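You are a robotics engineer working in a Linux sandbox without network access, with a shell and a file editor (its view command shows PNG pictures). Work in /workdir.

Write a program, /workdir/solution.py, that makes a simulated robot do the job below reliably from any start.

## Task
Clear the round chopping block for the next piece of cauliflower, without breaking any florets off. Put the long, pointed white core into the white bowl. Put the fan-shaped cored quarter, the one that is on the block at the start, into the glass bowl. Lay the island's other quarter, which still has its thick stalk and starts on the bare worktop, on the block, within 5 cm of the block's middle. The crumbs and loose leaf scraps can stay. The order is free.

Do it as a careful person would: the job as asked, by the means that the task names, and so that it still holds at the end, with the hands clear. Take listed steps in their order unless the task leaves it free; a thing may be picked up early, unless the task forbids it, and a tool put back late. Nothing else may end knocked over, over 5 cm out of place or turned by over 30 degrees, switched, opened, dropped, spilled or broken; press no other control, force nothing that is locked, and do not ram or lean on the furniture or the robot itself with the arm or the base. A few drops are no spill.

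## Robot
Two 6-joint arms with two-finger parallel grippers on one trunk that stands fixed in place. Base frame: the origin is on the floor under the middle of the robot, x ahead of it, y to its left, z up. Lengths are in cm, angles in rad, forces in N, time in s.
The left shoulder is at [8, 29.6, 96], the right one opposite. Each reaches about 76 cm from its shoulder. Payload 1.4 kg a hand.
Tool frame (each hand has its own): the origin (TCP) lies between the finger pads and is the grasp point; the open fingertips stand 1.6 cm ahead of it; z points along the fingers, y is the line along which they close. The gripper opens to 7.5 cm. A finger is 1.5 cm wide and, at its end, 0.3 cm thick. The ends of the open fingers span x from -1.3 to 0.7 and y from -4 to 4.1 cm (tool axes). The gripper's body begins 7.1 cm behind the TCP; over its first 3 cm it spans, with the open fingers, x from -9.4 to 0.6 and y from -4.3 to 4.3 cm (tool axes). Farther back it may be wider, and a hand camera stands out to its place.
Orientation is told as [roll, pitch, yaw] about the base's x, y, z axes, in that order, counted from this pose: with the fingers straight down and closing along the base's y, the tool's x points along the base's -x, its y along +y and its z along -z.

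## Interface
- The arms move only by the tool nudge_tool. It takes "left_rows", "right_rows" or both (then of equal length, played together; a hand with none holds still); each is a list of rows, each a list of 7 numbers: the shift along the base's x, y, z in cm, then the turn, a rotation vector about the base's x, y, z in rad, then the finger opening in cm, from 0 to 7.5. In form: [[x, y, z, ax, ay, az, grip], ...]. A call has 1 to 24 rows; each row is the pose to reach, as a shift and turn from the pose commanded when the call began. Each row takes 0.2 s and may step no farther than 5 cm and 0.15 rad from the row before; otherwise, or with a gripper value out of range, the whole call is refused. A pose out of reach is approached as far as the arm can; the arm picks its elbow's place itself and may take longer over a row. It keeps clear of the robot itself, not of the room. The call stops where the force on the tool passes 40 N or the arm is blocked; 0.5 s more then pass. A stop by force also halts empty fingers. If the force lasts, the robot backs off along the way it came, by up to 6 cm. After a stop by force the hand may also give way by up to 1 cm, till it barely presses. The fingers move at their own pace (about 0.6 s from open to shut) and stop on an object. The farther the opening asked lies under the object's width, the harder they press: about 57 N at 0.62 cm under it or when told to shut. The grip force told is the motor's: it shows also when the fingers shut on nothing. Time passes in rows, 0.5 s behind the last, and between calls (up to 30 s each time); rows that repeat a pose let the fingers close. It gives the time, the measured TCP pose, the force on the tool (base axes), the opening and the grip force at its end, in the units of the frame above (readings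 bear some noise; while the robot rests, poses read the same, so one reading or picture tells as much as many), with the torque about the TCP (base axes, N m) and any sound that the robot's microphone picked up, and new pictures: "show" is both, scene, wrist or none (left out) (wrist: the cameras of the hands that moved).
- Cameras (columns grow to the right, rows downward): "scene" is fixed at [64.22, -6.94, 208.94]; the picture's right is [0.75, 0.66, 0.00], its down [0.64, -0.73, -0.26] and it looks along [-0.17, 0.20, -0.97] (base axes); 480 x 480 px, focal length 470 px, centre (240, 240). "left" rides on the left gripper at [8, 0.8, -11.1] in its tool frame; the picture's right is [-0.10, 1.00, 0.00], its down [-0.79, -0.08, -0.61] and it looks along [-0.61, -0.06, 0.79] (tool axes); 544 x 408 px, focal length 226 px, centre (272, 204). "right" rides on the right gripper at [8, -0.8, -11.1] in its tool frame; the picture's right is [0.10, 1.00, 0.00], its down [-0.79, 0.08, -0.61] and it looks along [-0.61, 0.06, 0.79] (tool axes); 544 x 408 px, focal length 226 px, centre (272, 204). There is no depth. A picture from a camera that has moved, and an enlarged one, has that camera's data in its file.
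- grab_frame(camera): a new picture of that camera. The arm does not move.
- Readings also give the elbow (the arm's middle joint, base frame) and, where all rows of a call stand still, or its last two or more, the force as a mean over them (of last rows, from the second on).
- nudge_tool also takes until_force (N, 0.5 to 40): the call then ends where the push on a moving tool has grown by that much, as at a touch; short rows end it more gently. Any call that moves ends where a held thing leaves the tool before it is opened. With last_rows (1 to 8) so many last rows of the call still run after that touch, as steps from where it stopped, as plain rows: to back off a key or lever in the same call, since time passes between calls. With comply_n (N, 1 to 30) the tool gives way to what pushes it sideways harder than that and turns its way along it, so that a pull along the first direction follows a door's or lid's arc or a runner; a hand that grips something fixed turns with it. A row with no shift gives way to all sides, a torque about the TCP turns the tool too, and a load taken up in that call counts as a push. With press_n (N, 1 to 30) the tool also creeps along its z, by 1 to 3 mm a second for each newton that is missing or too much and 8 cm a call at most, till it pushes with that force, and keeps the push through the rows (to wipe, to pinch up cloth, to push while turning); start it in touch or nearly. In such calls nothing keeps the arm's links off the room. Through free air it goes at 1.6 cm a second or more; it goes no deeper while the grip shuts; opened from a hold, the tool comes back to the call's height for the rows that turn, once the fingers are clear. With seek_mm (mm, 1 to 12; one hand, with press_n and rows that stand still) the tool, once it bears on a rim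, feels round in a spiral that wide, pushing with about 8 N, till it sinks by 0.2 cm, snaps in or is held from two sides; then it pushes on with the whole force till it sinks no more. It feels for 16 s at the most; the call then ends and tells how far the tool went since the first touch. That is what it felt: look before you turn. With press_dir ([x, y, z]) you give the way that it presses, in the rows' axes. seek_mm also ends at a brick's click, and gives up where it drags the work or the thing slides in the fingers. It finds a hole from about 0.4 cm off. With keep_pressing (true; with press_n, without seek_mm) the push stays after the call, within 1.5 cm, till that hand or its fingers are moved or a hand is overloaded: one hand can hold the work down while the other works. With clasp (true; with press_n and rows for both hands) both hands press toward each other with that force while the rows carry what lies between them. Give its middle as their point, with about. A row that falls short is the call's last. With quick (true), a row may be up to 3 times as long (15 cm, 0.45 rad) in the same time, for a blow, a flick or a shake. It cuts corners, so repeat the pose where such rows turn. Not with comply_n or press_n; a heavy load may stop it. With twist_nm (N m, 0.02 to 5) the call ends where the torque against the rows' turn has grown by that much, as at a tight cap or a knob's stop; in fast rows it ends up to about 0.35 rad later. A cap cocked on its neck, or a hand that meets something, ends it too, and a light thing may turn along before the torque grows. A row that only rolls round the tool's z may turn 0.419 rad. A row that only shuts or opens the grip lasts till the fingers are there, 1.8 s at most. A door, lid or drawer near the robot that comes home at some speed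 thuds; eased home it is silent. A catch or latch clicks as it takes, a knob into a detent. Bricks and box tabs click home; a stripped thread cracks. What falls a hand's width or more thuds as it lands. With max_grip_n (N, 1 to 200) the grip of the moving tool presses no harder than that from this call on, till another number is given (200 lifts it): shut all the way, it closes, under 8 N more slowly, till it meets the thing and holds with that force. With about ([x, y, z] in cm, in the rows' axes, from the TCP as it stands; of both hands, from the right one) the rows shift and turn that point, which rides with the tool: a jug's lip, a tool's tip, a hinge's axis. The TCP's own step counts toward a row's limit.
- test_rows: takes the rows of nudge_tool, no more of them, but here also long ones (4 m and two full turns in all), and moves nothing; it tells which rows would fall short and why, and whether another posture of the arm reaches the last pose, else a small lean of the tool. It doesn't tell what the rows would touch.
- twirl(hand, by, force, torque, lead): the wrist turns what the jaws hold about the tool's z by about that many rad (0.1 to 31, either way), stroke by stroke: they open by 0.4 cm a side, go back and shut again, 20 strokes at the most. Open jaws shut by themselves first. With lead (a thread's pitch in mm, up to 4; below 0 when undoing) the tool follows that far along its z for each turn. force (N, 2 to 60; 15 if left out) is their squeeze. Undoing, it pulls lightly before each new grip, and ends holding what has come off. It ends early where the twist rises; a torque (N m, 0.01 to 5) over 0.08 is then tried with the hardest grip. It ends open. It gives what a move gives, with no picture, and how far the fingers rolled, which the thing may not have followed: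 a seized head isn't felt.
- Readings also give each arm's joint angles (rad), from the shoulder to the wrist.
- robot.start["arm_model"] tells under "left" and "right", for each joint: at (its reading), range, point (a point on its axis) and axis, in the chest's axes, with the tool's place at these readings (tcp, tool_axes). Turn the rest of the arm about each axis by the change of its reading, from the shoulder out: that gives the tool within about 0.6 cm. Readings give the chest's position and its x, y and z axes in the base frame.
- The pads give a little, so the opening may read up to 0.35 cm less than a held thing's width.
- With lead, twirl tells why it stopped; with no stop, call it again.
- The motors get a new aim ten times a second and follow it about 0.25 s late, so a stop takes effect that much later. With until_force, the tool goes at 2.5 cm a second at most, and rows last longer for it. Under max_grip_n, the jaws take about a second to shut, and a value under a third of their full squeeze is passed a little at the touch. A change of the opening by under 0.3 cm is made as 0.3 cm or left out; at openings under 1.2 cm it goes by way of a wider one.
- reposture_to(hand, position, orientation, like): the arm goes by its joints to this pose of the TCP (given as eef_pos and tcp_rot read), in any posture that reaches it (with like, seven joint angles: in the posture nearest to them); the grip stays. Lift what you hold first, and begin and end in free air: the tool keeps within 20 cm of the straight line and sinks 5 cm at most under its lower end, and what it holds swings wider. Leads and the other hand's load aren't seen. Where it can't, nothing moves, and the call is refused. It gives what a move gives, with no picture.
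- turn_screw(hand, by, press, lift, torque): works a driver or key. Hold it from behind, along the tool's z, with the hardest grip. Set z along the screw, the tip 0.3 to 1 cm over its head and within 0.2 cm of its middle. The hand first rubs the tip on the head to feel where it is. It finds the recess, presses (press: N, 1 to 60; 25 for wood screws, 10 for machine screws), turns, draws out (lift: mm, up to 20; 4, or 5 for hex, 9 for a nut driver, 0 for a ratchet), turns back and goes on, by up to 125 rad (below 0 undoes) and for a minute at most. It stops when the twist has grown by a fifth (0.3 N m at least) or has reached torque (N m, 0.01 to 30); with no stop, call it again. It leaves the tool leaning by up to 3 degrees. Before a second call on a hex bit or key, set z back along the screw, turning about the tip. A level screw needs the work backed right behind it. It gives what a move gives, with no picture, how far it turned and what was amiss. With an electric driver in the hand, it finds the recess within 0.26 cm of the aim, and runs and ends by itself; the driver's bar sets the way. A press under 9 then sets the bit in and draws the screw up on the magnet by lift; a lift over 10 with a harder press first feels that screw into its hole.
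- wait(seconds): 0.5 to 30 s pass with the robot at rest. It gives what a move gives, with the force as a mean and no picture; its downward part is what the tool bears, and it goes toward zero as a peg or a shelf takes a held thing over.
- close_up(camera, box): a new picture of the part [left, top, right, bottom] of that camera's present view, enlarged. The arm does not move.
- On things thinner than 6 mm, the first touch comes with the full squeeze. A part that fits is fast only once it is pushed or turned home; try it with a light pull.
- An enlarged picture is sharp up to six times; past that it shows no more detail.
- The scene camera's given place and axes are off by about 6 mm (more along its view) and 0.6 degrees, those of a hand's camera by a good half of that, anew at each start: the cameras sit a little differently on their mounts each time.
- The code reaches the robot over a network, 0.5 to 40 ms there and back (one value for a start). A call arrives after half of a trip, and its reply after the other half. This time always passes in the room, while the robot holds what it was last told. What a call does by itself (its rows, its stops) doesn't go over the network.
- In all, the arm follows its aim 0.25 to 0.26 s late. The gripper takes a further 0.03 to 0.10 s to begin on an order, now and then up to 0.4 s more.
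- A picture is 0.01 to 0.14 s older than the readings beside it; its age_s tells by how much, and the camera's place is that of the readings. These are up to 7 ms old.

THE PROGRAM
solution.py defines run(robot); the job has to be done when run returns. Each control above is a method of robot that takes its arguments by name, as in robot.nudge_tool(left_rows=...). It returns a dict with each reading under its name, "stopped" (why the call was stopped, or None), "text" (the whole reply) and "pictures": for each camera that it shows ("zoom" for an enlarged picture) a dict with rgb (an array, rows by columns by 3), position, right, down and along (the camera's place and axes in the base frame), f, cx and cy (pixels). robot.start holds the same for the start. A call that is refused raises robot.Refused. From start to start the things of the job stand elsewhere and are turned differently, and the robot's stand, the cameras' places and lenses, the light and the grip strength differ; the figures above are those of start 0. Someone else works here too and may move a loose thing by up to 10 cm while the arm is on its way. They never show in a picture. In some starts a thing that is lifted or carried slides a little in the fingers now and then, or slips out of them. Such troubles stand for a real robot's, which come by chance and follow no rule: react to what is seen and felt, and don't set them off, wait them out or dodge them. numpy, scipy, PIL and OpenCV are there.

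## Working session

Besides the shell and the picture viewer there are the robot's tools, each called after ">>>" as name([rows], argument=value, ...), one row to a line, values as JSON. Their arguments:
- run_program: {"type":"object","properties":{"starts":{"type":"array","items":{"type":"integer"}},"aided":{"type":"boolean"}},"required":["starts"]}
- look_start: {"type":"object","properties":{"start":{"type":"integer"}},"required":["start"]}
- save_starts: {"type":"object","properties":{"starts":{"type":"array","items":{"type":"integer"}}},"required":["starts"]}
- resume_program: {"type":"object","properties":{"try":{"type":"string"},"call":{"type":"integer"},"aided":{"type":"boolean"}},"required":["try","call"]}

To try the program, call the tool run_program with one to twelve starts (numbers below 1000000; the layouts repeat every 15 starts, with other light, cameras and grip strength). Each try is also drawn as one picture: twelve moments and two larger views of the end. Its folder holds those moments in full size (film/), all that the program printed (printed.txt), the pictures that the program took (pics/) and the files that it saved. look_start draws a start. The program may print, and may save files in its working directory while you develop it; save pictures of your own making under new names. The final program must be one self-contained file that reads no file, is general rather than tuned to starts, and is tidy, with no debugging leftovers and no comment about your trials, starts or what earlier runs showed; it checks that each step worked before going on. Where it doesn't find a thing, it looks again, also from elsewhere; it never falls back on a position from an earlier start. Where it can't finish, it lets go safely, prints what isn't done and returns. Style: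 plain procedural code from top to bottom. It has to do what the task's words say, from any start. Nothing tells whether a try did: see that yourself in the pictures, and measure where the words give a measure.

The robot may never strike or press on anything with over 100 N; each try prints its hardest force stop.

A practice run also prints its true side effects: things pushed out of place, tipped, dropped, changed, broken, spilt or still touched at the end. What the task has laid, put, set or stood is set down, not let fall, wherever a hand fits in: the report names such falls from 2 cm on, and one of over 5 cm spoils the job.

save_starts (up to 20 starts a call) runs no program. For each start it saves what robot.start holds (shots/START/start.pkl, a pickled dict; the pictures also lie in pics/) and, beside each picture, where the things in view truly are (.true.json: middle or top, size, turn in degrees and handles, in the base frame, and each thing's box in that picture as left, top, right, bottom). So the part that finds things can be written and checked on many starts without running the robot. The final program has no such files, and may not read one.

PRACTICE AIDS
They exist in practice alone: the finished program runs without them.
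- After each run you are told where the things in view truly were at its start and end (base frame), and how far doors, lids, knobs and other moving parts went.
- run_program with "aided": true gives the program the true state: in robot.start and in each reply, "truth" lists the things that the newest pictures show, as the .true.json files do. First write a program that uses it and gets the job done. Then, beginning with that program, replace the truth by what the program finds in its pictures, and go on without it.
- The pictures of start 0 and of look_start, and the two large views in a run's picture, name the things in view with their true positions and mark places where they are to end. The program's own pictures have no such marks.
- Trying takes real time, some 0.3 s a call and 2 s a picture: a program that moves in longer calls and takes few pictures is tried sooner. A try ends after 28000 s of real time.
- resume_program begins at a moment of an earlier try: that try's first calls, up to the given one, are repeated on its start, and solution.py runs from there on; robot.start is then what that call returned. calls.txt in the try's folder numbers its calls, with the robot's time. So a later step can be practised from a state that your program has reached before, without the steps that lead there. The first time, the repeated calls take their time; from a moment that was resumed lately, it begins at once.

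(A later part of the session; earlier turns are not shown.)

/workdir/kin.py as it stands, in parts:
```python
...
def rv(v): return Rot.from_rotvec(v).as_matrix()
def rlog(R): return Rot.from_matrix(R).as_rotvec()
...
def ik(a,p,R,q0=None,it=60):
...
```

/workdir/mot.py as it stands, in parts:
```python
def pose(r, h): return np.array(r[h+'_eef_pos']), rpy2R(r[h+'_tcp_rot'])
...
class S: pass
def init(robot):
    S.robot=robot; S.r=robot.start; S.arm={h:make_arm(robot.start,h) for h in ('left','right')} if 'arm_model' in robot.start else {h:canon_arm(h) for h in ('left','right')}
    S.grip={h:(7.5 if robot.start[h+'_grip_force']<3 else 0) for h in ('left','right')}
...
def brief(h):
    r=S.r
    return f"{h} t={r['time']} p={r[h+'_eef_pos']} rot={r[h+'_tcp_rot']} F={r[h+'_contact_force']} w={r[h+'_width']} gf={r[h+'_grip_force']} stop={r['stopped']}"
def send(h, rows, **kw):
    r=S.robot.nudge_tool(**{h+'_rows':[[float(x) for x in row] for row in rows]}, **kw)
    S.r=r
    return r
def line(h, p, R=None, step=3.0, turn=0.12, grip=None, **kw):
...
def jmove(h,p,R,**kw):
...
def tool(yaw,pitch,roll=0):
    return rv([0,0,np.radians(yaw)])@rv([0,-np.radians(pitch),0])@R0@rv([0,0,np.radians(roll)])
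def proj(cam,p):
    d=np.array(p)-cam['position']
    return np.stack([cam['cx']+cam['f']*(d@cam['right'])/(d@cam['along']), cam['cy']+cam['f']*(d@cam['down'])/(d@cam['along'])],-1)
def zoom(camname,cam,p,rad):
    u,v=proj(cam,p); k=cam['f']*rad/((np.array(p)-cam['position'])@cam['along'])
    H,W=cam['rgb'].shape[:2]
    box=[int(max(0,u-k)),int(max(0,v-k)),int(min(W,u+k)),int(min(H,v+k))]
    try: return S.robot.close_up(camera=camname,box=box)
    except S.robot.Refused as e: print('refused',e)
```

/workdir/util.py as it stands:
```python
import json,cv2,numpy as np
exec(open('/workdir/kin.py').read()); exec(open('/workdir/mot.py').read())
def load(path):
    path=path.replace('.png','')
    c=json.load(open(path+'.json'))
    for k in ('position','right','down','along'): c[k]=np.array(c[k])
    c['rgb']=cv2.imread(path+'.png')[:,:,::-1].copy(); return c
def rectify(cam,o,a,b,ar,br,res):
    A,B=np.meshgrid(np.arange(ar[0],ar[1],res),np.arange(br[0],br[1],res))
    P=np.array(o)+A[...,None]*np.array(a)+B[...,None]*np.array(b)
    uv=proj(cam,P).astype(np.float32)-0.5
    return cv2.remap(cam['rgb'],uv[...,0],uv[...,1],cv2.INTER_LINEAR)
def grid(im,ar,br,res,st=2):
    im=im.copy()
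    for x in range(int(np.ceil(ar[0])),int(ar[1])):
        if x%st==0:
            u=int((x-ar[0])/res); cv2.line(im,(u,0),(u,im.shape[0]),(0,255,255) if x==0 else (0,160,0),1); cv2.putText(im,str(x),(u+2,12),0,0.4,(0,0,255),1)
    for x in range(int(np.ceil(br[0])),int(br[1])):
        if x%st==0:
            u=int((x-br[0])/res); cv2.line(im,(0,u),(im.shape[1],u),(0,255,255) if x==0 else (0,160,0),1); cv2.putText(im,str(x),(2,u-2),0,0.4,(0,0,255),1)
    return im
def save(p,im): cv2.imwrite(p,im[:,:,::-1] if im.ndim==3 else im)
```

View /workdir/tmp/a.png

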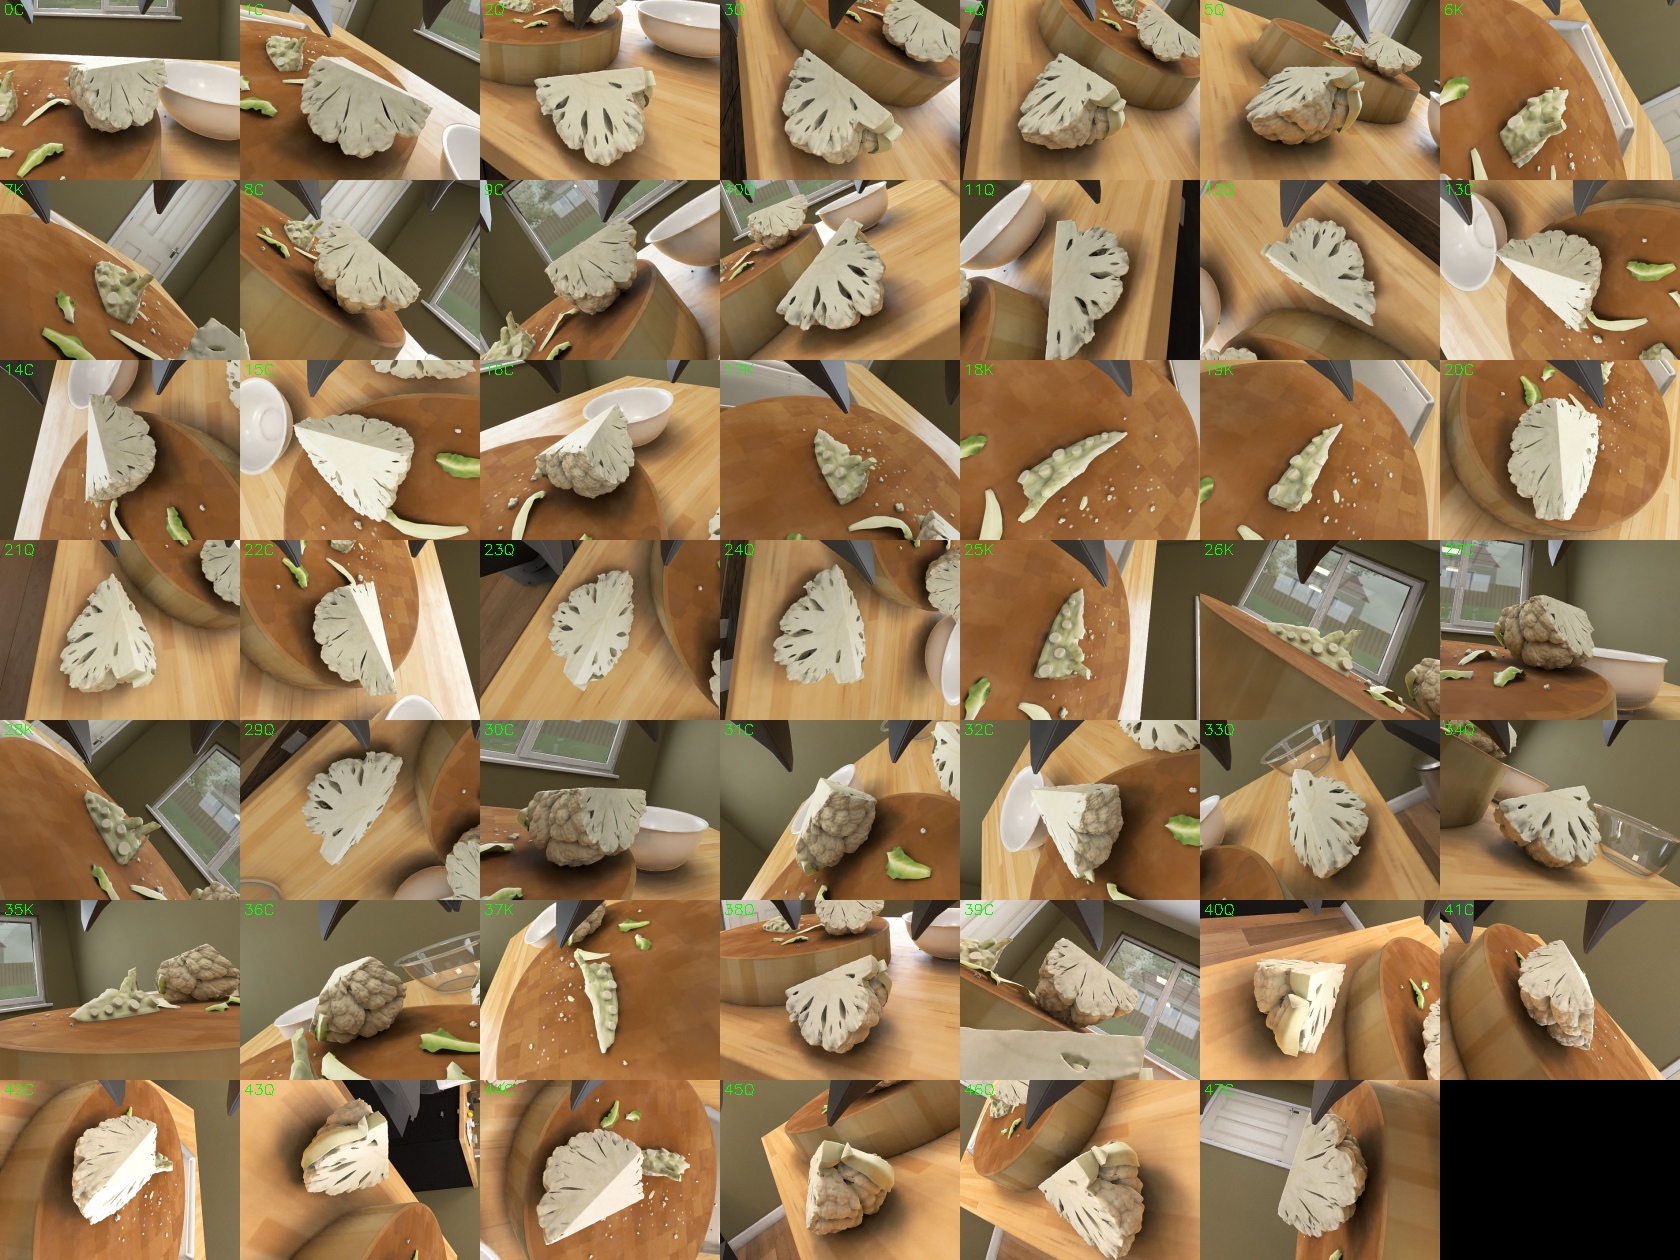

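```bash
cd /workdir; cat > sfm1.py <<'EOF'
from util import *
import pickle,glob
L=pickle.load(open('runs/007_start13/log.pkl','rb'))
V=[]  # views: dict(imgs=[cams], C, Rc, kind)
for h,n,f,z,r in L: V.append(dict(kind=h,obj=n,imgs=[z,f],C=np.array(z['position']),r=r))
OFF={5:(0,-40,0),6:(5,-15,0),11:(5,5,0),14:(0,-30,0)}
for s in [1,3,4,5,6,7,11,12,13,14,16,19]:
    im=[load(f'runs/005_start{s}/pics/00{k}_zoom') for k in (1,2,3)]
    V.append(dict(kind='scene',obj=s,imgs=im,C=im[0]['position']-np.array(OFF.get(s,(0,0,0)))))
sift=cv2.SIFT_create(2500,contrastThreshold=0.015); cl=cv2.createCLAHE(2.0,(4,4))
for v in V:
    z=v['imgs'][0]; v['Rc']=Rot.from_matrix(np.array([z['right'],z['down'],z['along']])).as_matrix()
    X=[];D=[];W=[]
    for im in v['imgs']:
        g=cl.apply(cv2.cvtColor(im['rgb'],cv2.COLOR_RGB2GRAY))
        m=(im['rgb'].max(2)>70).astype(np.uint8)
        if im['f']<230: m[165:,70:450]=0
        k,d=sift.detectAndCompute(g,m)
        p=np.array([x.pt for x in k])+0.5-0.25
        X.append((p-[im['cx'],im['cy']])/im['f']); D.append(np.sqrt(d/d.sum(1,keepdims=True))); W.append(np.full(len(p),im['f']))
    v['X']=np.vstack(X);v['D']=np.vstack(D).astype(np.float32);v['W']=np.concatenate(W)
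M={}
for i,a in enumerate(V):
    ra=np.c_[a['X'],np.ones(len(a['X']))]@a['Rc']; ra/=np.linalg.norm(ra,axis=1)[:,None]
    for j in range(i+1,len(V)):
        b=V[j]
        rb=np.c_[b['X'],np.ones(len(b['X']))]@b['Rc']; rb/=np.linalg.norm(rb,axis=1)[:,None]
        Sx=a['D']@b['D'].T
        k=Sx.argmax(1); s1=Sx.max(1); back=Sx.argmax(0); Sx[np.arange(len(k)),k]=0; s2=Sx.max(1)
        ok=(np.sqrt(np.maximum(0,2-2*s1))<0.82*np.sqrt(2-2*s2))&(back[k]==np.arange(len(k)))
        ia=np.nonzero(ok)[0]; ib=k[ok]
        if len(ia)<12: continue
        t=b['C']-a['C']; u=ra[ia];w=rb[ib]; n=np.cross(u,w); nn=(n*n).sum(1)+1e-9
        la=(np.cross(t,w)*n).sum(1)/nn; lb=(np.cross(t,u)*n).sum(1)/nn
        gap=np.abs(n@t)/np.sqrt(nn); P=a['C']+la[:,None]*u
        g=(la>5)&(lb>5)&(gap<1.5+0.1*np.minimum(la,lb))&(P[:,2]>80)&(P[:,2]<115)&(P[:,0]>25)&(P[:,0]<100)
        ia,ib=ia[g],ib[g]
        if len(ia)<12: continue
        E,m=cv2.findEssentialMat(a['X'][ia],b['X'][ib],np.eye(3),cv2.RANSAC,0.999,1.5/min(np.median(a['W'][ia]),np.median(b['W'][ib])))
        if m is None or m.sum()<12: continue
        m=m.ravel()>0; M[i,j]=(ia[m],ib[m])
for v in V: del v['D']
pickle.dump((V,M),open('tmp/sfm1.pkl','wb'))
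for i in range(len(V)): print(i,V[i]['obj'],sum(len(m[0]) for k,m in M.items() if i in k),sum(1 for k in M if i in k),end=' | ')
EOF
time python3 sfm1.py
```

```text
0 C 863 36 | 1 C 1171 34 | 2 Q 947 30 | 3 Q 1338 35 | 4 Q 1214 39 | 5 Q 535 23 | 6 K 867 25 | 7 K 309 12 | 8 C 845 26 | 9 C 620 23 | 10 Q 719 27 | 11 Q 468 17 | 12 Q 1113 33 | 13 C 1518 38 | 14 C 1296 36 | 15 C 904 23 | 16 C 865 27 | 17 K 1159 26 | 18 K 1814 21 | 19 K 1997 21 | 20 C 1796 38 | 21 Q 1633 42 | 22 C 1832 41 | 23 Q 1492 43 | 24 Q 1390 40 | 25 K 741 20 | 26 K 137 5 | 27 C 246 10 | 28 K 71 3 | 29 Q 927 30 | 30 C 259 11 | 31 C 409 12 | 32 C 486 16 | 33 Q 554 29 | 34 Q 109 7 | 35 K 219 6 | 36 C 304 8 | 37 K 643 19 | 38 Q 658 24 | 39 C 476 21 | 40 Q 709 33 | 41 C 473 23 | 42 C 567 25 | 43 Q 55 3 | 44 C 1635 40 | 45 Q 168 8 | 46 Q 598 27 | 47 C 530 22 | 48 1 3064 37 | 49 3 3461 40 | 50 4 3793 39 | 51 5 2427 34 | 52 6 4448 42 | 53 7 2993 39 | 54 11 2695 34 | 55 12 4199 43 | 56 13 3171 41 | 57 14 2275 31 | 58 16 1567 29 | 59 19 3032 37 | 
real	1m12.486s
user	2m6.944s
sys	0m6.435s
```

```bash
cd /workdir; cat > sfm2.py <<'EOF'
from util import *
import pickle, scipy.sparse as sp
from scipy.sparse.csgraph import connected_components
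V,M=pickle.load(open('tmp/sfm1.pkl','rb'))
I=np.concatenate([np.full(len(m[0]),k[0]) for k,m in M.items()]);J=np.concatenate([np.full(len(m[0]),k[1]) for k,m in M.items()])
def rays(v,i):
    r=np.c_[v['X'][i],np.ones(len(i))]@v['Rc']; return r/np.linalg.norm(r,axis=1)[:,None]
U=np.vstack([rays(V[k[0]],m[0]) for k,m in M.items()]);W=np.vstack([rays(V[k[1]],m[1]) for k,m in M.items()])
FA=np.concatenate([V[k[0]]['W'][m[0]] for k,m in M.items()]);FB=np.concatenate([V[k[1]]['W'][m[1]] for k,m in M.items()])
C0=np.array([v['C'] for v in V]);N=len(V)
def geo(xa,xb):
    u=Rot.from_rotvec(xa[:,3:]).apply(U);w=Rot.from_rotvec(xb[:,3:]).apply(W); ca=C0[I]+xa[:,:3]; t=C0[J]+xb[:,:3]-ca
    n=np.cross(u,w);nn=(n*n).sum(1)+1e-9
    la=(np.cross(t,w)*n).sum(1)/nn; lb=(np.cross(t,u)*n).sum(1)/nn
    return (n*t).sum(1)/np.sqrt(nn)/np.sqrt((la/FA)**2+(lb/FB)**2+1e-6), ca+la[:,None]*u, np.sqrt(nn)
sig=np.array([[.5,.5,.8,.008,.008,.008] if v['kind']=='scene' else [.8,.8,.8,.05,.05,.05] for v in V]).ravel()
x=np.zeros((N,6))
for it,c in enumerate([30,20,15,10,8,6,4,3,2,2,1.5,1.5,1,1,1,1,.8,.8,.8,.8,.7,.7,.7,.7,.7,.7]):
    r,P,ang=geo(x[I],x[J]); rows=[];cols=[];vals=[]
    for side,K in enumerate((I,J)):
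        for d in range(6):
            e=np.zeros(6);e[d]=1e-5
            r2=geo(x[I]+e*(side==0),x[J]+e*(side==1))[0]
            rows.append(np.arange(len(r)));cols.append(K*6+d);vals.append((r2-r)/1e-5)
    Jm=sp.csr_matrix((np.concatenate(vals),(np.concatenate(rows),np.concatenate(cols))),shape=(len(r),6*N))
    w=1/(1+(r/c)**2)**2/c**2*0.3*(ang>0.08)
    H=(Jm.T@sp.diags(w)@Jm).toarray()+np.diag(1/sig**2); g=Jm.T@(w*r)+x.ravel()/sig**2
    x-=np.linalg.solve(H,g).reshape(N,6)
r,P,ang=geo(x[I],x[J]); print(np.median(np.abs(r)))
for i,v in enumerate(V):
    m=(I==i)|(J==i)
    print(i,v['kind'][0],v['obj'],x[i,:3].round(1),np.degrees(x[i,3:]).round(1),(np.abs(r[m])<1).mean().round(2))
good=(np.abs(r)<.7)&(ang>.25)
Pg=P[good]
for name,m in (('block',(np.hypot(Pg[:,0]-63,Pg[:,1]-42)<14)&(abs(Pg[:,2]-99.2)<1.2)),('top',(abs(Pg[:,2]-91.4)<1.2))):
    p=Pg[m]; w=np.ones(len(p))
    for _ in range(30):
        A=np.c_[np.ones(len(p)),p[:,0]-55,p[:,1]-30]; s=np.linalg.lstsq(A*w[:,None],p[:,2]*w,rcond=None)[0]; w=1/(1+((A@s-p[:,2])/.1)**2)
    print(name,s,len(p))
pickle.dump((x,P[good],I[good],J[good]),open('tmp/sfm2.pkl','wb'))
EOF
time python3 sfm2.py
```

```text
0.2251527031204994
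0 l C [-0.3 -0.4  0. ] [-0.2  0.1 -0.7] 0.91
1 l C [-0.1 -0.4  0.1] [-0.1  0.2 -0.7] 0.94
2 l Q [-0.  -0.6  0.1] [-0.4  0.2 -0.4] 0.85
3 l Q [ 0.1 -0.5  0.3] [-0.3 -0.  -0.5] 0.89
4 l Q [ 0.  -0.5  0.1] [ 0.2  0.4 -0.4] 0.9
5 l Q [-0.  -0.5 -0.3] [ 0.7  0.4 -0.4] 0.83
6 l K [ 0.2 -0.4  0.3] [-0.   0.3 -0.6] 0.88
7 l K [-0.  -0.7  0.1] [-0.   0.1 -1. ] 0.9
8 l C [-0.1 -0.5 -0.1] [ 0.5  0.2 -0.7] 0.93
9 l C [-0.2 -0.4 -0.4] [ 0.1  0.5 -0.9] 0.87
10 l Q [-0.3 -0.4 -0.4] [ 0.4  0.4 -0.5] 0.9
11 l Q [-0.4  0.1 -0.2] [ 0.3  0.4 -0.5] 0.87
12 l Q [-0.1  0.2 -0.2] [ 0.7  0.5 -0.2] 0.87
13 l C [-0.2  0.1 -0.1] [ 0.3  0.4 -0.6] 0.91
14 l C [-0.3 -0.  -0.2] [ 0.1  0.6 -0.4] 0.92
15 l C [-0.1  0.1 -0.1] [ 0.3  0.5 -0.6] 0.87
16 l C [-0.4 -0.1  0. ] [-0.3  0.1 -0.6] 0.89
17 l K [-0.1 -0.4  0.4] [-0.5 -0.2 -0.8] 0.95
18 l K [0.  0.2 0.5] [-0.5 -0.5 -0.4] 0.93
19 l K [ 0.1 -0.   0.5] [-0.5 -0.3 -0.4] 0.93
20 l C [ 0.1 -0.3  0.4] [-0.1  0.1 -0.6] 0.93
21 l Q [ 0.1 -0.3  0.5] [-0.3 -0.2 -0.5] 0.89
22 l C [-0.  -0.2  0.5] [-0.2 -0.2 -0.4] 0.92
23 l Q [0.2 0.2 0.5] [-0.3 -0.9 -0. ] 0.89
24 l Q [-0.1  0.2  0.5] [-0.5 -0.7  0. ] 0.9
25 l K [-0.4 -0.1  0.4] [-0.4 -0.6 -0.5] 0.93
26 l K [-0.2 -0.3  0.1] [-0.5 -0.4 -1.3] 0.97
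27 l C [-0.4 -0.4 -0.2] [-0.3 -0.3 -0.8] 0.85
28 l K [-0.3 -0.6  0. ] [-0.2 -0.5 -0.7] 0.93
29 l Q [-0.1  0.2  0.4] [-0.3 -1.1 -0. ] 0.91
30 l C [-0.5  0.  -0.1] [-0.2 -0.5 -0.4] 0.9
31 l C [-0.4  0.2 -0.3] [-0.2 -0.  -0.3] 0.91
32 l C [-0.3  0.2 -0.4] [ 0.   0.2 -0.5] 0.91
33 l Q [-0.3  0.1 -0.2] [-0.4 -0.4 -0.3] 0.83
34 l Q [-0.3 -0.   0.1] [-0.4 -0.6 -0.5] 0.8
35 l K [-0.2 -0.2 -0.3] [-0.5 -0.5 -0.8] 0.97
36 l C [-0.3  0.  -0.2] [-0.4 -0.3 -0.4] 0.92
37 l K [-0.4  0.4 -0.3] [-0.5 -0.  -0.2] 0.87
38 r Q [ 0.2  0.  -1.1] [-4.8 -5.4  3.3] 0.9
39 r C [-0.6 -0.3 -0.1] [-6.7 -1.8 -1.1] 0.88
40 r Q [0.2 1.3 0.9] [-3.  -7.1  2.3] 0.8
41 r C [0.4 1.2 0.8] [-3.  -6.8  1.6] 0.73
42 r C [-0.5  1.3  1. ] [-3.3 -6.8 -0.2] 0.8
43 r Q [ 0.4  0.3 -0.2] [ 0.4 -0.9 -2.4] 0.16
44 r C [-1.   2.3  0.6] [-5.2 -5.1  3.2] 0.9
45 r Q [ 0.9  1.  -1.2] [-1.2 -7.4  2.3] 0.79
46 r Q [ 0.1  1.3 -1.8] [-1.2 -7.5  0.7] 0.77
47 r C [ 0.2  1.9 -1.4] [-1.2 -6.1 -1.7] 0.89
48 s 1 [ 0.4 -0.1 -0.9] [-0.2 -0.1 -0.1] 0.89
49 s 3 [-0.2 -0.3  0. ] [ 0.2  0.  -0.5] 0.88
50 s 4 [ 0.5 -0.1  0.4] [-0.   0.4  0.5] 0.9
51 s 5 [ 0.4 -0.4 -0.4] [-0.3 -0.1 -0.6] 0.89
52 s 6 [ 0.5  0.4 -0.5] [-0.1 -0.4  0.1] 0.92
53 s 7 [ 0.4 -0.5  1.2] [-0.4 -0.3 -0.6] 0.89
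54 s 11 [-0.3 -0.3  0.1] [-0.6 -0.1  0.2] 0.89
55 s 12 [ 0.8 -0.   0.7] [ 0.4 -0.3 -0. ] 0.91
56 s 13 [-0.2  0.1  0.2] [-0.1 -0.6 -0.7] 0.89
57 s 14 [ 0.  -0.  -0.3] [-0.3 -0.3  0.1] 0.89
58 s 16 [-0.1 -0.1  0.3] [0.1 0.2 0. ] 0.85
59 s 19 [-0.1 -0.1 -0.5] [-0.1  0.4  0.6] 0.91
block [ 9.91115007e+01  4.39062463e-04 -1.45911026e-03] 7887
top [ 9.12526197e+01 -1.67872687e-03  1.26225087e-03] 1877
real	0m5.769s
user	0m5.496s
sys	0m0.227s
```

```bash
cd /workdir; cat > sfm3.py <<'EOF'
from util import *
import pickle
V,M=pickle.load(open('tmp/sfm1.pkl','rb')); x,P,I,J=pickle.load(open('tmp/sfm2.pkl','rb'))
dz=np.array([0,0,0.11]); P=P+dz
cams=[]
for i,v in enumerate(V):
    if i==43: continue
    Rc=v['Rc']@rv(x[i,3:]).T
    for k,im in enumerate(v['imgs']):
        c=dict(im); c['position']=v['C']+x[i,:3]+dz; c['right'],c['down'],c['along']=Rc
        c['obj']='QCK'[k] if v['kind']=='scene' else (v['obj'] if k==0 else 'full'); c['id']=i; c['kind']=v['kind']
        cams.append(c)
pickle.dump((cams,P),open('tmp/cams.pkl','wb'))
rng=np.random.default_rng(0)
for n,lo,hi in (('Q',(33,11,92),(47,28,103)),('C',(48,17,100.3),(63,34,108))):
    p=P[((P>lo)&(P<hi)).all(1)]; print(n,len(p))
    for _ in range(3):
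        best=None
        for t in range(2000):
            a=p[rng.choice(len(p),3,replace=False)]; nn=np.cross(a[1]-a[0],a[2]-a[0]); nn/=np.linalg.norm(nn)+1e-9
            m=np.abs((p-a[0])@nn)<.1
            if best is None or m.sum()>best.sum(): best=m
        q=p[best];c=q.mean(0);nn=np.linalg.svd(q-c,full_matrices=False)[2][2]; nn*=np.sign(nn[2])
        print('  ',best.sum(),c.round(2),nn.round(3)); p=p[np.abs((p-c)@nn)>.3]
EOF
python3 sfm3.py
```

```text
Q 3856
   1940 [37.52 18.47 96.67] [-0.721  0.244  0.648]
   1176 [42.79 21.12 96.84] [-0.451  0.117  0.885]
   366 [43.04 18.66 96.59] [0.727 0.336 0.599]
C 6569
   4369 [ 53.56  23.96 103.75] [-0.711 -0.536  0.455]
   1275 [ 55.78  28.62 104.18] [0.16  0.034 0.987]
   287 [ 53.35  30.05 104.34] [ 0.377 -0.924  0.066]
```

```bash
cd /workdir; cat > carve.py <<'EOF'
from util import *
import pickle
from scipy import ndimage as ni
cams,P=pickle.load(open('tmp/cams.pkl','rb'))
BOX={'Q':((33,11,91.4),(47,29,103)),'C':((48,17,99.2),(64,34.5,108.5)),'K':((52,38,99.2),(61,52,106))}
res=0.15; out={}
for n,(lo,hi) in BOX.items():
    ax=[np.arange(lo[i]+res/2,hi[i],res) for i in range(3)]
    G=np.stack(np.meshgrid(*ax,indexing='ij'),-1); F=G.reshape(-1,3)
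    cs=[c for c in cams if c['obj']==n]
    UV=[np.floor(proj(c,F)).astype(np.int16) for c in cs]
    def vote(masks):
        bad=np.zeros(len(F),np.int8)
        for c,uv,m in zip(cs,UV,masks):
            H,W=m.shape; ok=(uv[:,0]>=0)&(uv[:,0]<W)&(uv[:,1]>=0)&(uv[:,1]<H)
            bad[ok]+=~m[uv[ok,1],uv[ok,0]]
        return bad
    def sil(occ,uv,shape):
        m=np.zeros(shape,np.uint8); u=uv[occ]; u=u[(u[:,0]>=0)&(u[:,0]<shape[1])&(u[:,1]>=0)&(u[:,1]<shape[0])]; m[u[:,1],u[:,0]]=1
        return cv2.morphologyEx(cv2.dilate(m,np.ones((3,3))),cv2.MORPH_CLOSE,np.ones((7,7)))
    masks=[]
    for c in cs:
        im=cv2.GaussianBlur(c['rgb'],(0,0),1).astype(float); r,g,b=im.transpose(2,0,1)+1
        bg=(b/r<0.5)&(g/r<0.72) if c['kind']!='scene' else (g/r<0.84)&(b/r<0.62)
        m=ni.binary_fill_holes(~bg); masks.append(m)
    occ=vote(masks)<=2
    for it in range(3):
        lab,k=ni.label(ni.binary_opening(occ.reshape(G.shape[:3]),iterations=1)); occ=(lab==np.argmax(np.bincount(lab.ravel())[1:])+1).ravel()
        masks=[]
        for c,uv in zip(cs,UV):
            s=sil(occ,uv,c['rgb'].shape[:2]); d=cv2.distanceTransform(s,cv2.DIST_L2,3)-cv2.distanceTransform(1-s,cv2.DIST_L2,3)
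            gc=np.where(d>(40,25,18)[it]*(0.5 if n=='K' else 1),1,np.where(d>0,3,np.where(d>-14,2,0))).astype(np.uint8)
            cv2.grabCut(c['rgb'].copy(),gc,None,np.zeros((1,65)),np.zeros((1,65)),2,cv2.GC_INIT_WITH_MASK)
            m=ni.binary_fill_holes(gc%2==1); masks.append(m)
        occ=vote(masks)<=1
    lab,k=ni.label(occ.reshape(G.shape[:3])); occ=(lab==np.argmax(np.bincount(lab.ravel())[1:])+1).ravel()
    print(n,F[occ].min(0).round(1),F[occ].max(0).round(1),F[occ].mean(0).round(2),occ.sum()*res**3)
    out[n]=(ax,occ.reshape(G.shape[:3]))
    ims=[]
    for c,uv,m in zip(cs,UV,masks):
        im=c['rgb'].copy(); s=sil(occ,uv,m.shape)
        cv2.drawContours(im,cv2.findContours(m.astype(np.uint8),0,1)[0],-1,(0,0,255),2); cv2.drawContours(im,cv2.findContours(s,0,1)[0],-1,(255,0,0),2)
        ims.append(cv2.resize(im,(240,200),interpolation=cv2.INTER_AREA))
    while len(ims)%7: ims.append(ims[0]*0)
    save(f'tmp/carve{n}.png',np.vstack([np.hstack(ims[i:i+7]) for i in range(0,len(ims),7)]))
pickle.dump(out,open('tmp/vox.pkl','wb'))
EOF
time python3 carve.py
```

```text
Q [34.7 13.8 91.5] [ 46.   27.3 101.2] [40.36 19.01 94.99] 490.4887499999999
C [50.3 18.9 99.3] [ 62.5  31.9 106.9] [ 56.71  25.98 102.94] 530.9516249999999
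K [54.6 39.  99.3] [ 58.4  50.4 104.7] [ 56.77  43.01 100.68] 75.42112499999999
real	0m56.237s
user	1m1.122s
sys	0m2.196s
```

View /workdir/tmp/carveC.png

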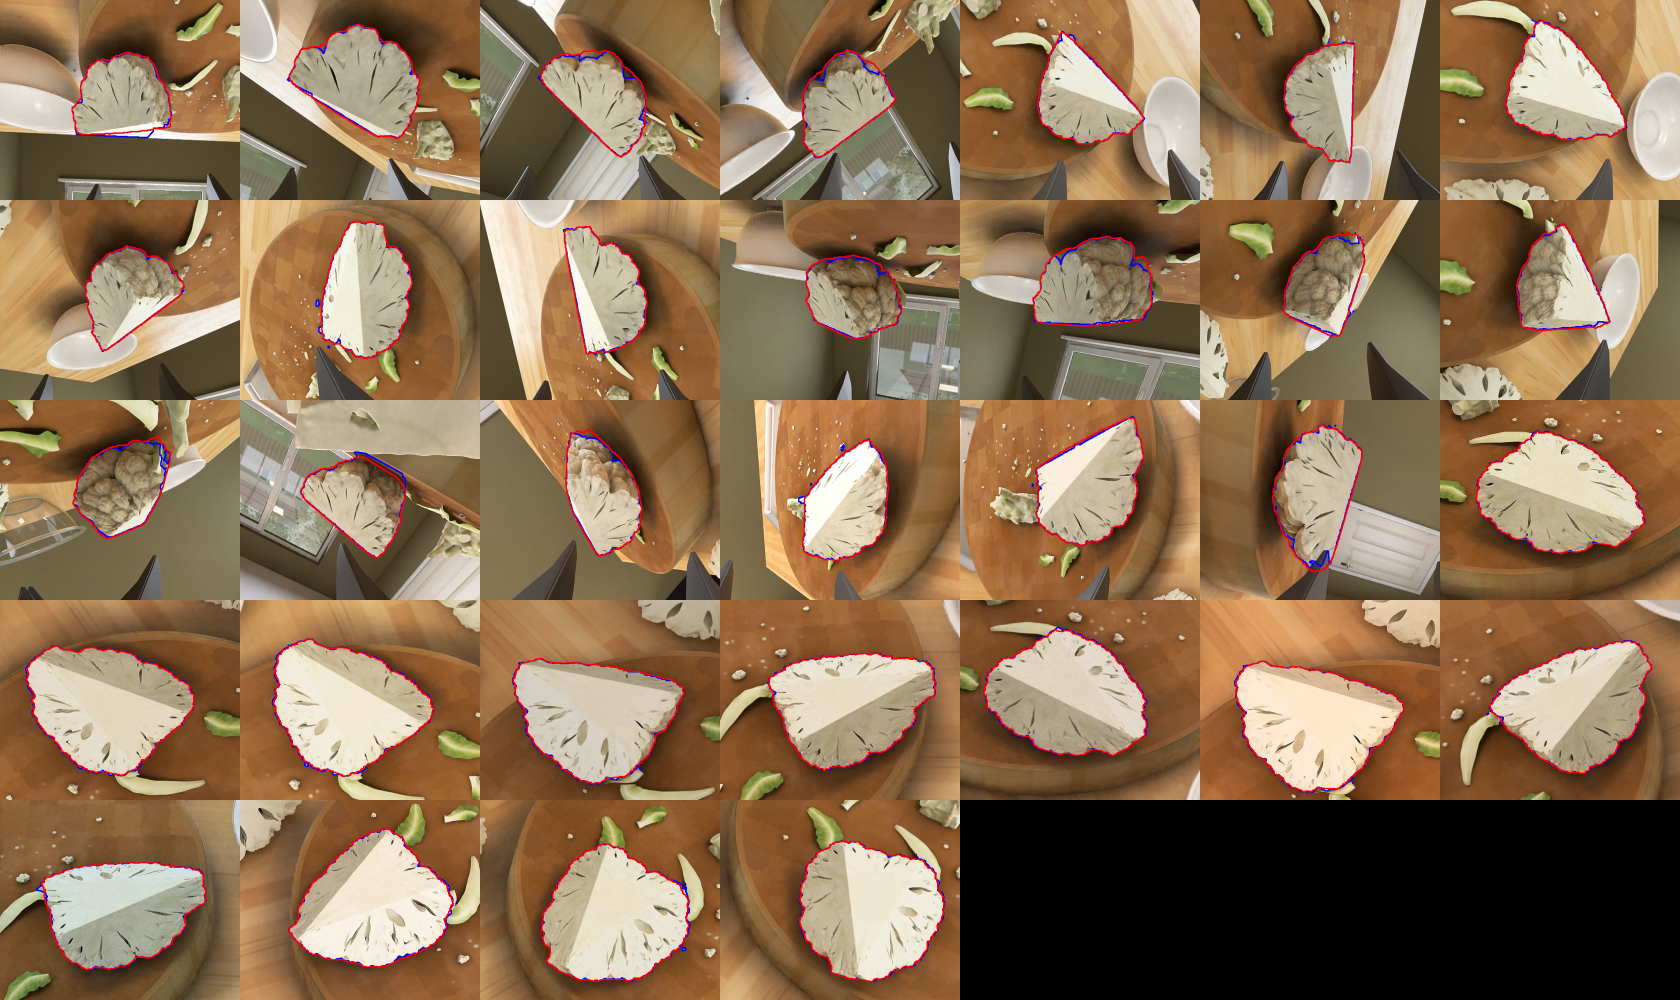

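```bash
cd /workdir; cat > shape.py <<'EOF'
from util import *
import pickle
from scipy import ndimage as ni
from scipy.spatial import ConvexHull
vox=pickle.load(open('tmp/vox.pkl','rb'))
rows=[]; out={}
for n,(ax,occ) in vox.items():
    ax=[ax[0]-0.3,ax[1]+0.05,ax[2]]
    G=np.stack(np.meshgrid(*ax,indexing='ij'),-1)
    sm=ni.gaussian_filter(occ.astype(float),2.0,mode='constant'); g=-np.stack(np.gradient(sm),-1); g/=np.linalg.norm(g,axis=-1,keepdims=True)+1e-9
    surf=occ&~ni.binary_erosion(occ); P=G[surf];Nn=g[surf]; out[n]=dict(P=P,N=Nn,com=G[occ].mean(0),ax=ax,occ=occ)
    print(n,'com',G[occ].mean(0).round(2))
    p,nn=P,Nn; rng=np.random.default_rng(0)
    for _ in range(4):
        best=None
        for t in range(500):
            i=rng.integers(len(p)); m=(np.abs((p-p[i])@nn[i])<.15)&(nn@nn[i]>.95)
            if best is None or m.sum()>best.sum(): best=m
        q=p[best];c=q.mean(0);v=np.linalg.svd(q-c,full_matrices=False)[2][2]; v*=np.sign(v@nn[best].mean(0))
        print('  ',best.sum(),c.round(2),v.round(3)); k=np.abs((p-c)@v)>.35; p=p[k];nn=nn[k]
    top=np.where(occ,G[...,2],0).max(2); bot=np.where(occ,G[...,2],999).min(2)
    ims=[]
    for Z in (top,bot):
        m=occ.any(2); Zf=Z[tuple(ni.distance_transform_edt(~m,return_indices=True)[1])]; Zs=ni.zoom(ni.gaussian_filter(Zf,1),5,order=1); m=ni.zoom(m,5,order=0)
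        im=cv2.applyColorMap(np.uint8(np.clip((Zs-ax[2][0])/10,0,1)*255),cv2.COLORMAP_TURBO)[:,:,::-1].copy()
        f=np.floor(Zs); im[(np.diff(f,axis=0,prepend=0)!=0)|(np.diff(f,axis=1,prepend=0)!=0)]=0; im[~m]=255
        im=grid(im,(ax[1][0],ax[1][-1]),(ax[0][0],ax[0][-1]),0.03); ims.append(cv2.copyMakeBorder(im,0,540-im.shape[0],0,610-im.shape[1],0))
    rows.append(np.vstack(ims))
save('tmp/a.png',np.hstack(rows)); pickle.dump(out,open('tmp/shape.pkl','wb'))
EOF
python3 shape.py
```

```text
Q com [40.06 19.06 94.99]
   1879 [37.28 20.32 96.5 ] [-0.757  0.296  0.582]
   1447 [40.86 19.72 91.48] [-0. -0. -1.]
   1246 [41.53 20.46 97.55] [0.633 0.361 0.684]
   449 [41.   14.96 93.95] [-0.004 -0.892 -0.451]
C com [ 56.41  26.03 102.94]
   1891 [ 59.64  25.97 104.32] [0.709 0.125 0.694]
   1514 [ 53.68  23.47 104.3 ] [-0.707 -0.594  0.383]
   1194 [ 55.34  26.72 106.54] [0.181 0.09  0.979]
   1012 [57.47 26.42 99.29] [-0.007 -0.002 -1.   ]
K com [ 56.47  43.06 100.68]
   884 [56.6  43.37 99.27] [-0. -0. -1.]
   645 [ 57.71  43.32 100.98] [0.946 0.041 0.321]
   248 [ 55.15  43.82 100.88] [-0.975  0.167  0.147]
   128 [ 56.04  39.22 100.43] [-0.124 -0.978  0.166]
```

View /workdir/tmp/a.png

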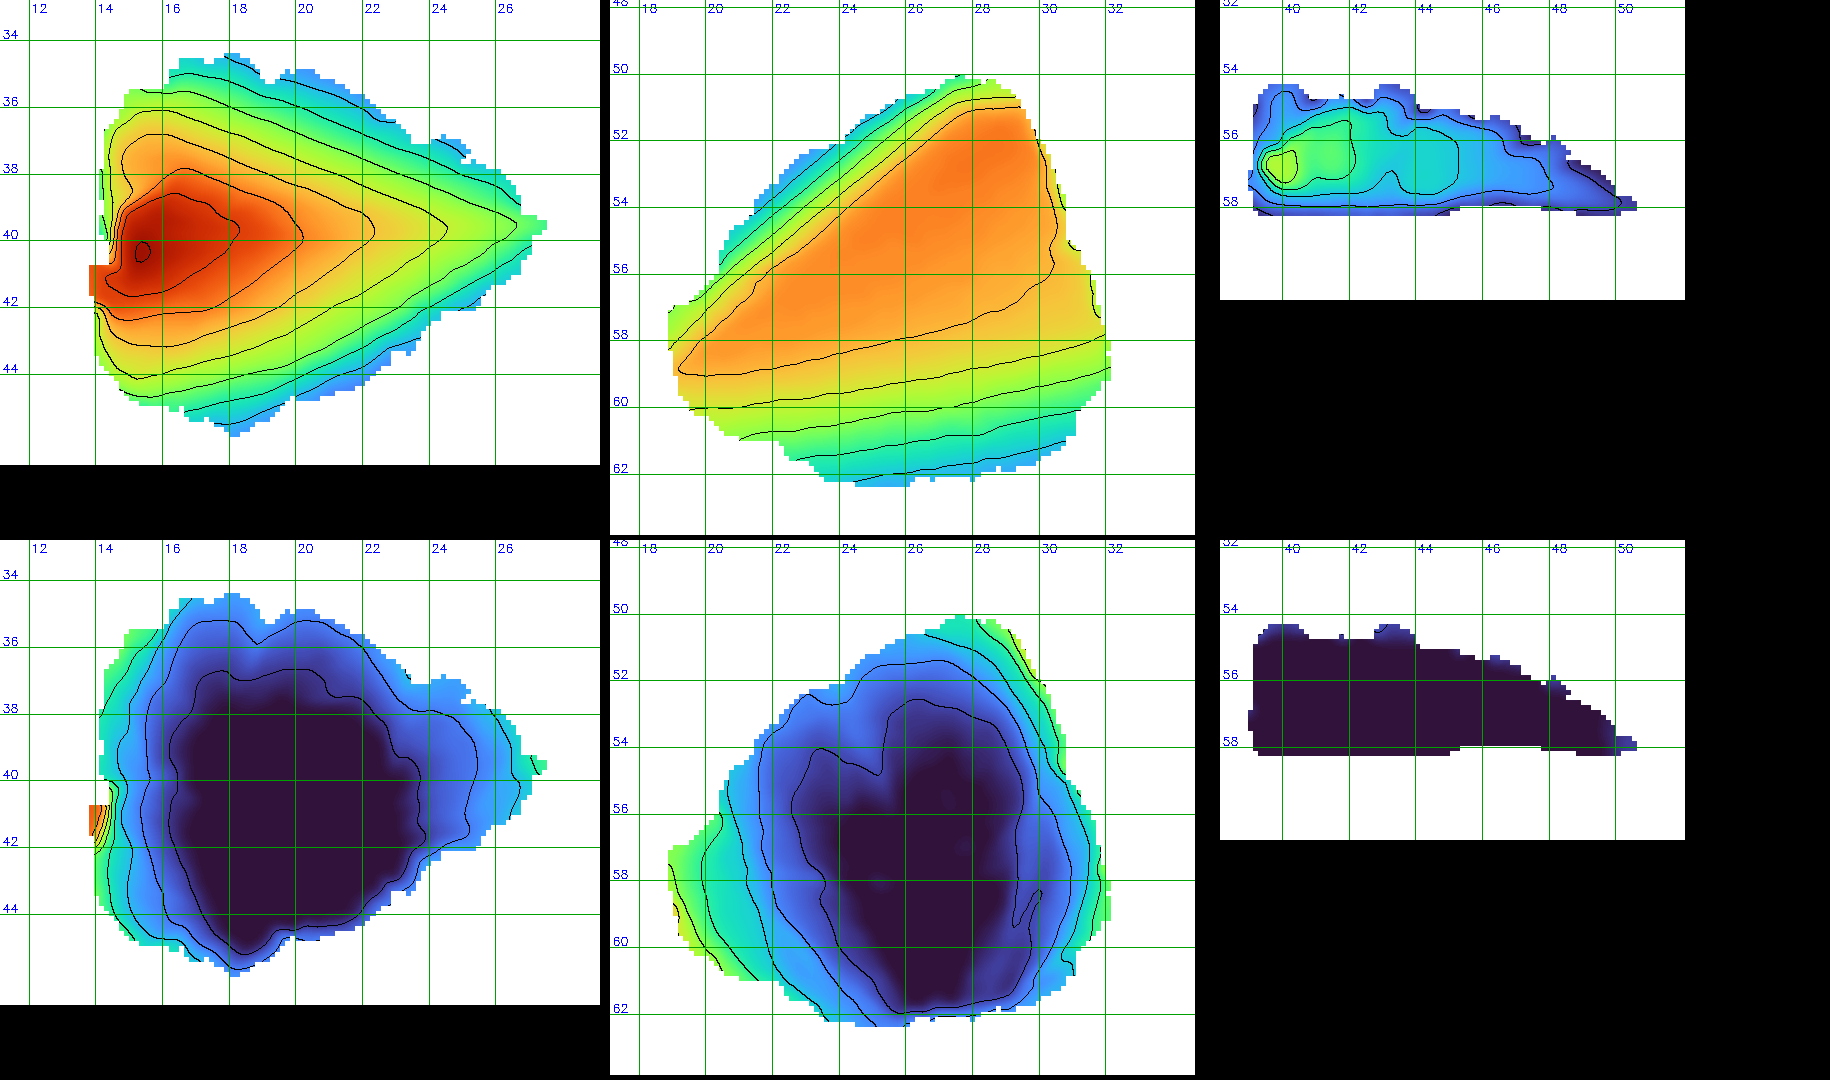

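```bash
cd /workdir; cat > planes.py <<'EOF'
from util import *
import pickle
from scipy.optimize import minimize
cams,P=pickle.load(open('tmp/cams.pkl','rb'))
sh=np.array([-0.3,0.05,0])
for c in cams:
    c['position']=c['position']+sh
pickle.dump((cams,P+sh),open('tmp/cams2.pkl','wb'))
F={'Q1':('Q',[37.28,20.32,96.5],[-0.74,0.26,0.62],[(39,16.5),(39,25),(36,21),(35.6,17)]),
   'Q2':('Q',[42,20,96.8],[0.7,0.35,0.62],[(40.8,17),(40.2,25),(43.5,21),(44.3,16.5)]),
   'C1':('C',[53.3,24,103.75],[-0.711,-0.536,0.455],[(56.5,20.8),(51.2,27.2),(51.8,25.5),(54,22.3)]),
   'C2':('C',[59.64,25.97,104.2],[0.709,0.125,0.694],[(59.3,21),(57.5,30.5),(61,29),(61.4,24)]),
   'C3':('C',[55.34,26.72,106.4],[0.18,0.09,0.98],[(58,20.5),(51.5,28.8),(56,29.8)])}
from scipy import ndimage as ni
res={}
for k,(n,c0,n0,poly) in F.items():
    c0=np.array(c0);n0=np.array(n0)/np.linalg.norm(n0)
    cs=[c for c in cams if c['obj']==n and (c['position']-c0)@n0/np.linalg.norm(c['position']-c0)>0.4]
    gs=[]
    for c in cs:
        g=cv2.cvtColor(c['rgb'],cv2.COLOR_RGB2GRAY).astype(np.float32); gs.append(cv2.GaussianBlur(g,(0,0),1.5)-cv2.GaussianBlur(g,(0,0),8))
    X,Y=np.meshgrid(np.arange(30,65,.05),np.arange(10,35,.05)); m=np.zeros(X.shape,np.uint8); cv2.fillPoly(m,[np.int32((np.array(poly)-[30,10])/.05)],1)
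    pts=np.c_[X[m>0],Y[m>0]]; pts=np.c_[pts,c0[2]-((pts-c0[:2])@n0[:2])/n0[2]]
    e1=np.cross(n0,[0,0,1]);e1/=np.linalg.norm(e1);e2=np.cross(n0,e1); c0=pts.mean(0)
    def cost(x):
        p=pts+(x[0]+(pts-c0)@e1*x[1]+(pts-c0)@e2*x[2])[:,None]*n0
        A=np.array([ni.map_coordinates(g,(proj(c,p)-.5).T[::-1],order=1) for c,g in zip(cs,gs)]); A-=A.mean(1,keepdims=True);A/=np.linalg.norm(A,axis=1,keepdims=True)+1e-9
        return -(A.mean(0)**2).sum()
    r=min((minimize(cost,[d,0,0],method='Nelder-Mead',options=dict(initial_simplex=np.array([[d,0,0],[d+.15,0,0],[d,.05,0],[d,0,.05]]),xatol=1e-3)) for d in (-.4,0,.3)),key=lambda r:r.fun)
    nn=n0-r.x[1]*e1-r.x[2]*e2; nn/=np.linalg.norm(nn); res[k]=(c0+r.x[0]*n0,nn)
    print(k,len(cs),round(r.fun,2),res[k][0].round(2),nn.round(3))
for a,b in (('Q1','Q2'),('C1','C2'),('C1','C3'),('C2','C3')): print(a,b,180-np.degrees(np.arccos(res[a][1]@res[b][1])))
pickle.dump(res,open('tmp/planes.pkl','wb'))
EOF
python3 planes.py
```

```text
Q1 22 -0.9 [37.83 19.83 96.87] [-0.712  0.248  0.657]
Q2 11 -0.95 [42.03 19.92 96.87] [0.71  0.336 0.619]
C1 25 -0.89 [ 53.54  23.7  103.91] [-0.706 -0.532  0.468]
C2 8 -0.91 [ 59.64  26.25 104.24] [0.711 0.134 0.69 ]
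C3 20 -0.82 [ 55.19  26.36 106.55] [0.201 0.105 0.974]
Q1 Q2 89.12376502698626
C1 C2 75.47348097987366
C1 C3 104.93960488825016
C2 C3 146.0009741055721
```

```bash
cd /workdir
cat >> mot.py <<'EOF'
def settle(h,p,R,n=3,tol=0.12):
    for _ in range(n):
        p0,Ra=pose(S.r,h)
        if np.linalg.norm(p0-p)<tol and np.linalg.norm(rlog(R@Ra.T))<0.015: break
        line(h,p,R)
def frame(y,z):
    z=np.array(z,float);y=np.array(y,float);y/=np.linalg.norm(y);z-=y*(z@y);z/=np.linalg.norm(z)
    return np.array([np.cross(y,z),y,z]).T
def shift(h,d,n=None,**kw):
    d=np.array(d,float); n=n or max(1,int(np.ceil(np.linalg.norm(d)/1.0)))
    return send(h,[np.r_[d*k/n,0,0,0,S.grip[h]] for k in range(1,n+1)],**kw)
def grip(h,w,n=1,**kw):
    S.grip[h]=w
    return send(h,[[0,0,0,0,0,0,w]]*n,**kw)
def tr(name):
    r=S.r if 'truth' in S.r else S.robot.grab_frame(camera='scene')
    for o in r['truth']:
        if o['name']==name: return o['centre'],o['yaw'],o['tilt']
EOF
cat > exp.py <<'EOF'
def run(robot):
    init(robot); h='left'; N='cauliflower quarter'
    line(h,(26,46,112),tool(0,45))
    R=frame([0.998,0.062,-0.027],[0,0.12,-1])
    q,e=ik(S.arm[h],np.array([40,18.7,99.]),R,np.array([.3,.3,1.5,1.2,1.57,-1.3]),200); print(q,e)
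    g=np.array([40.05,18.5,99.0])
    jmove(h,(36,22,112),tool(0,30))
    jmove(h,g+[-3,0,6],rv([0,-.3,0])@R); print(brief(h))
    for f in (10,25,50):
        line(h,g+[0,0,2],R); settle(h,g+[0,0,2],R); line(h,g,R,step=0.7); settle(h,g,R); print('at',brief(h))
        grip(h,0,3,max_grip_n=f); print('shut',f,brief(h),tr(N))
        shift(h,[0,0,2.5],n=6,show='both'); print('lift',brief(h),tr(N), S.r['text'].split('chest axes')[1][55:])
        robot.wait(seconds=2); S.r=robot.grab_frame(camera='scene') if 0 else S.r
        shift(h,[0,0,-2.5],n=6); print('down',brief(h),tr(N))
        grip(h,7.5); shift(h,[0,0,2],show='scene'); print(tr(N))
EOF
cat kin.py mot.py exp.py > solution.py
```

```text
(no output)
```

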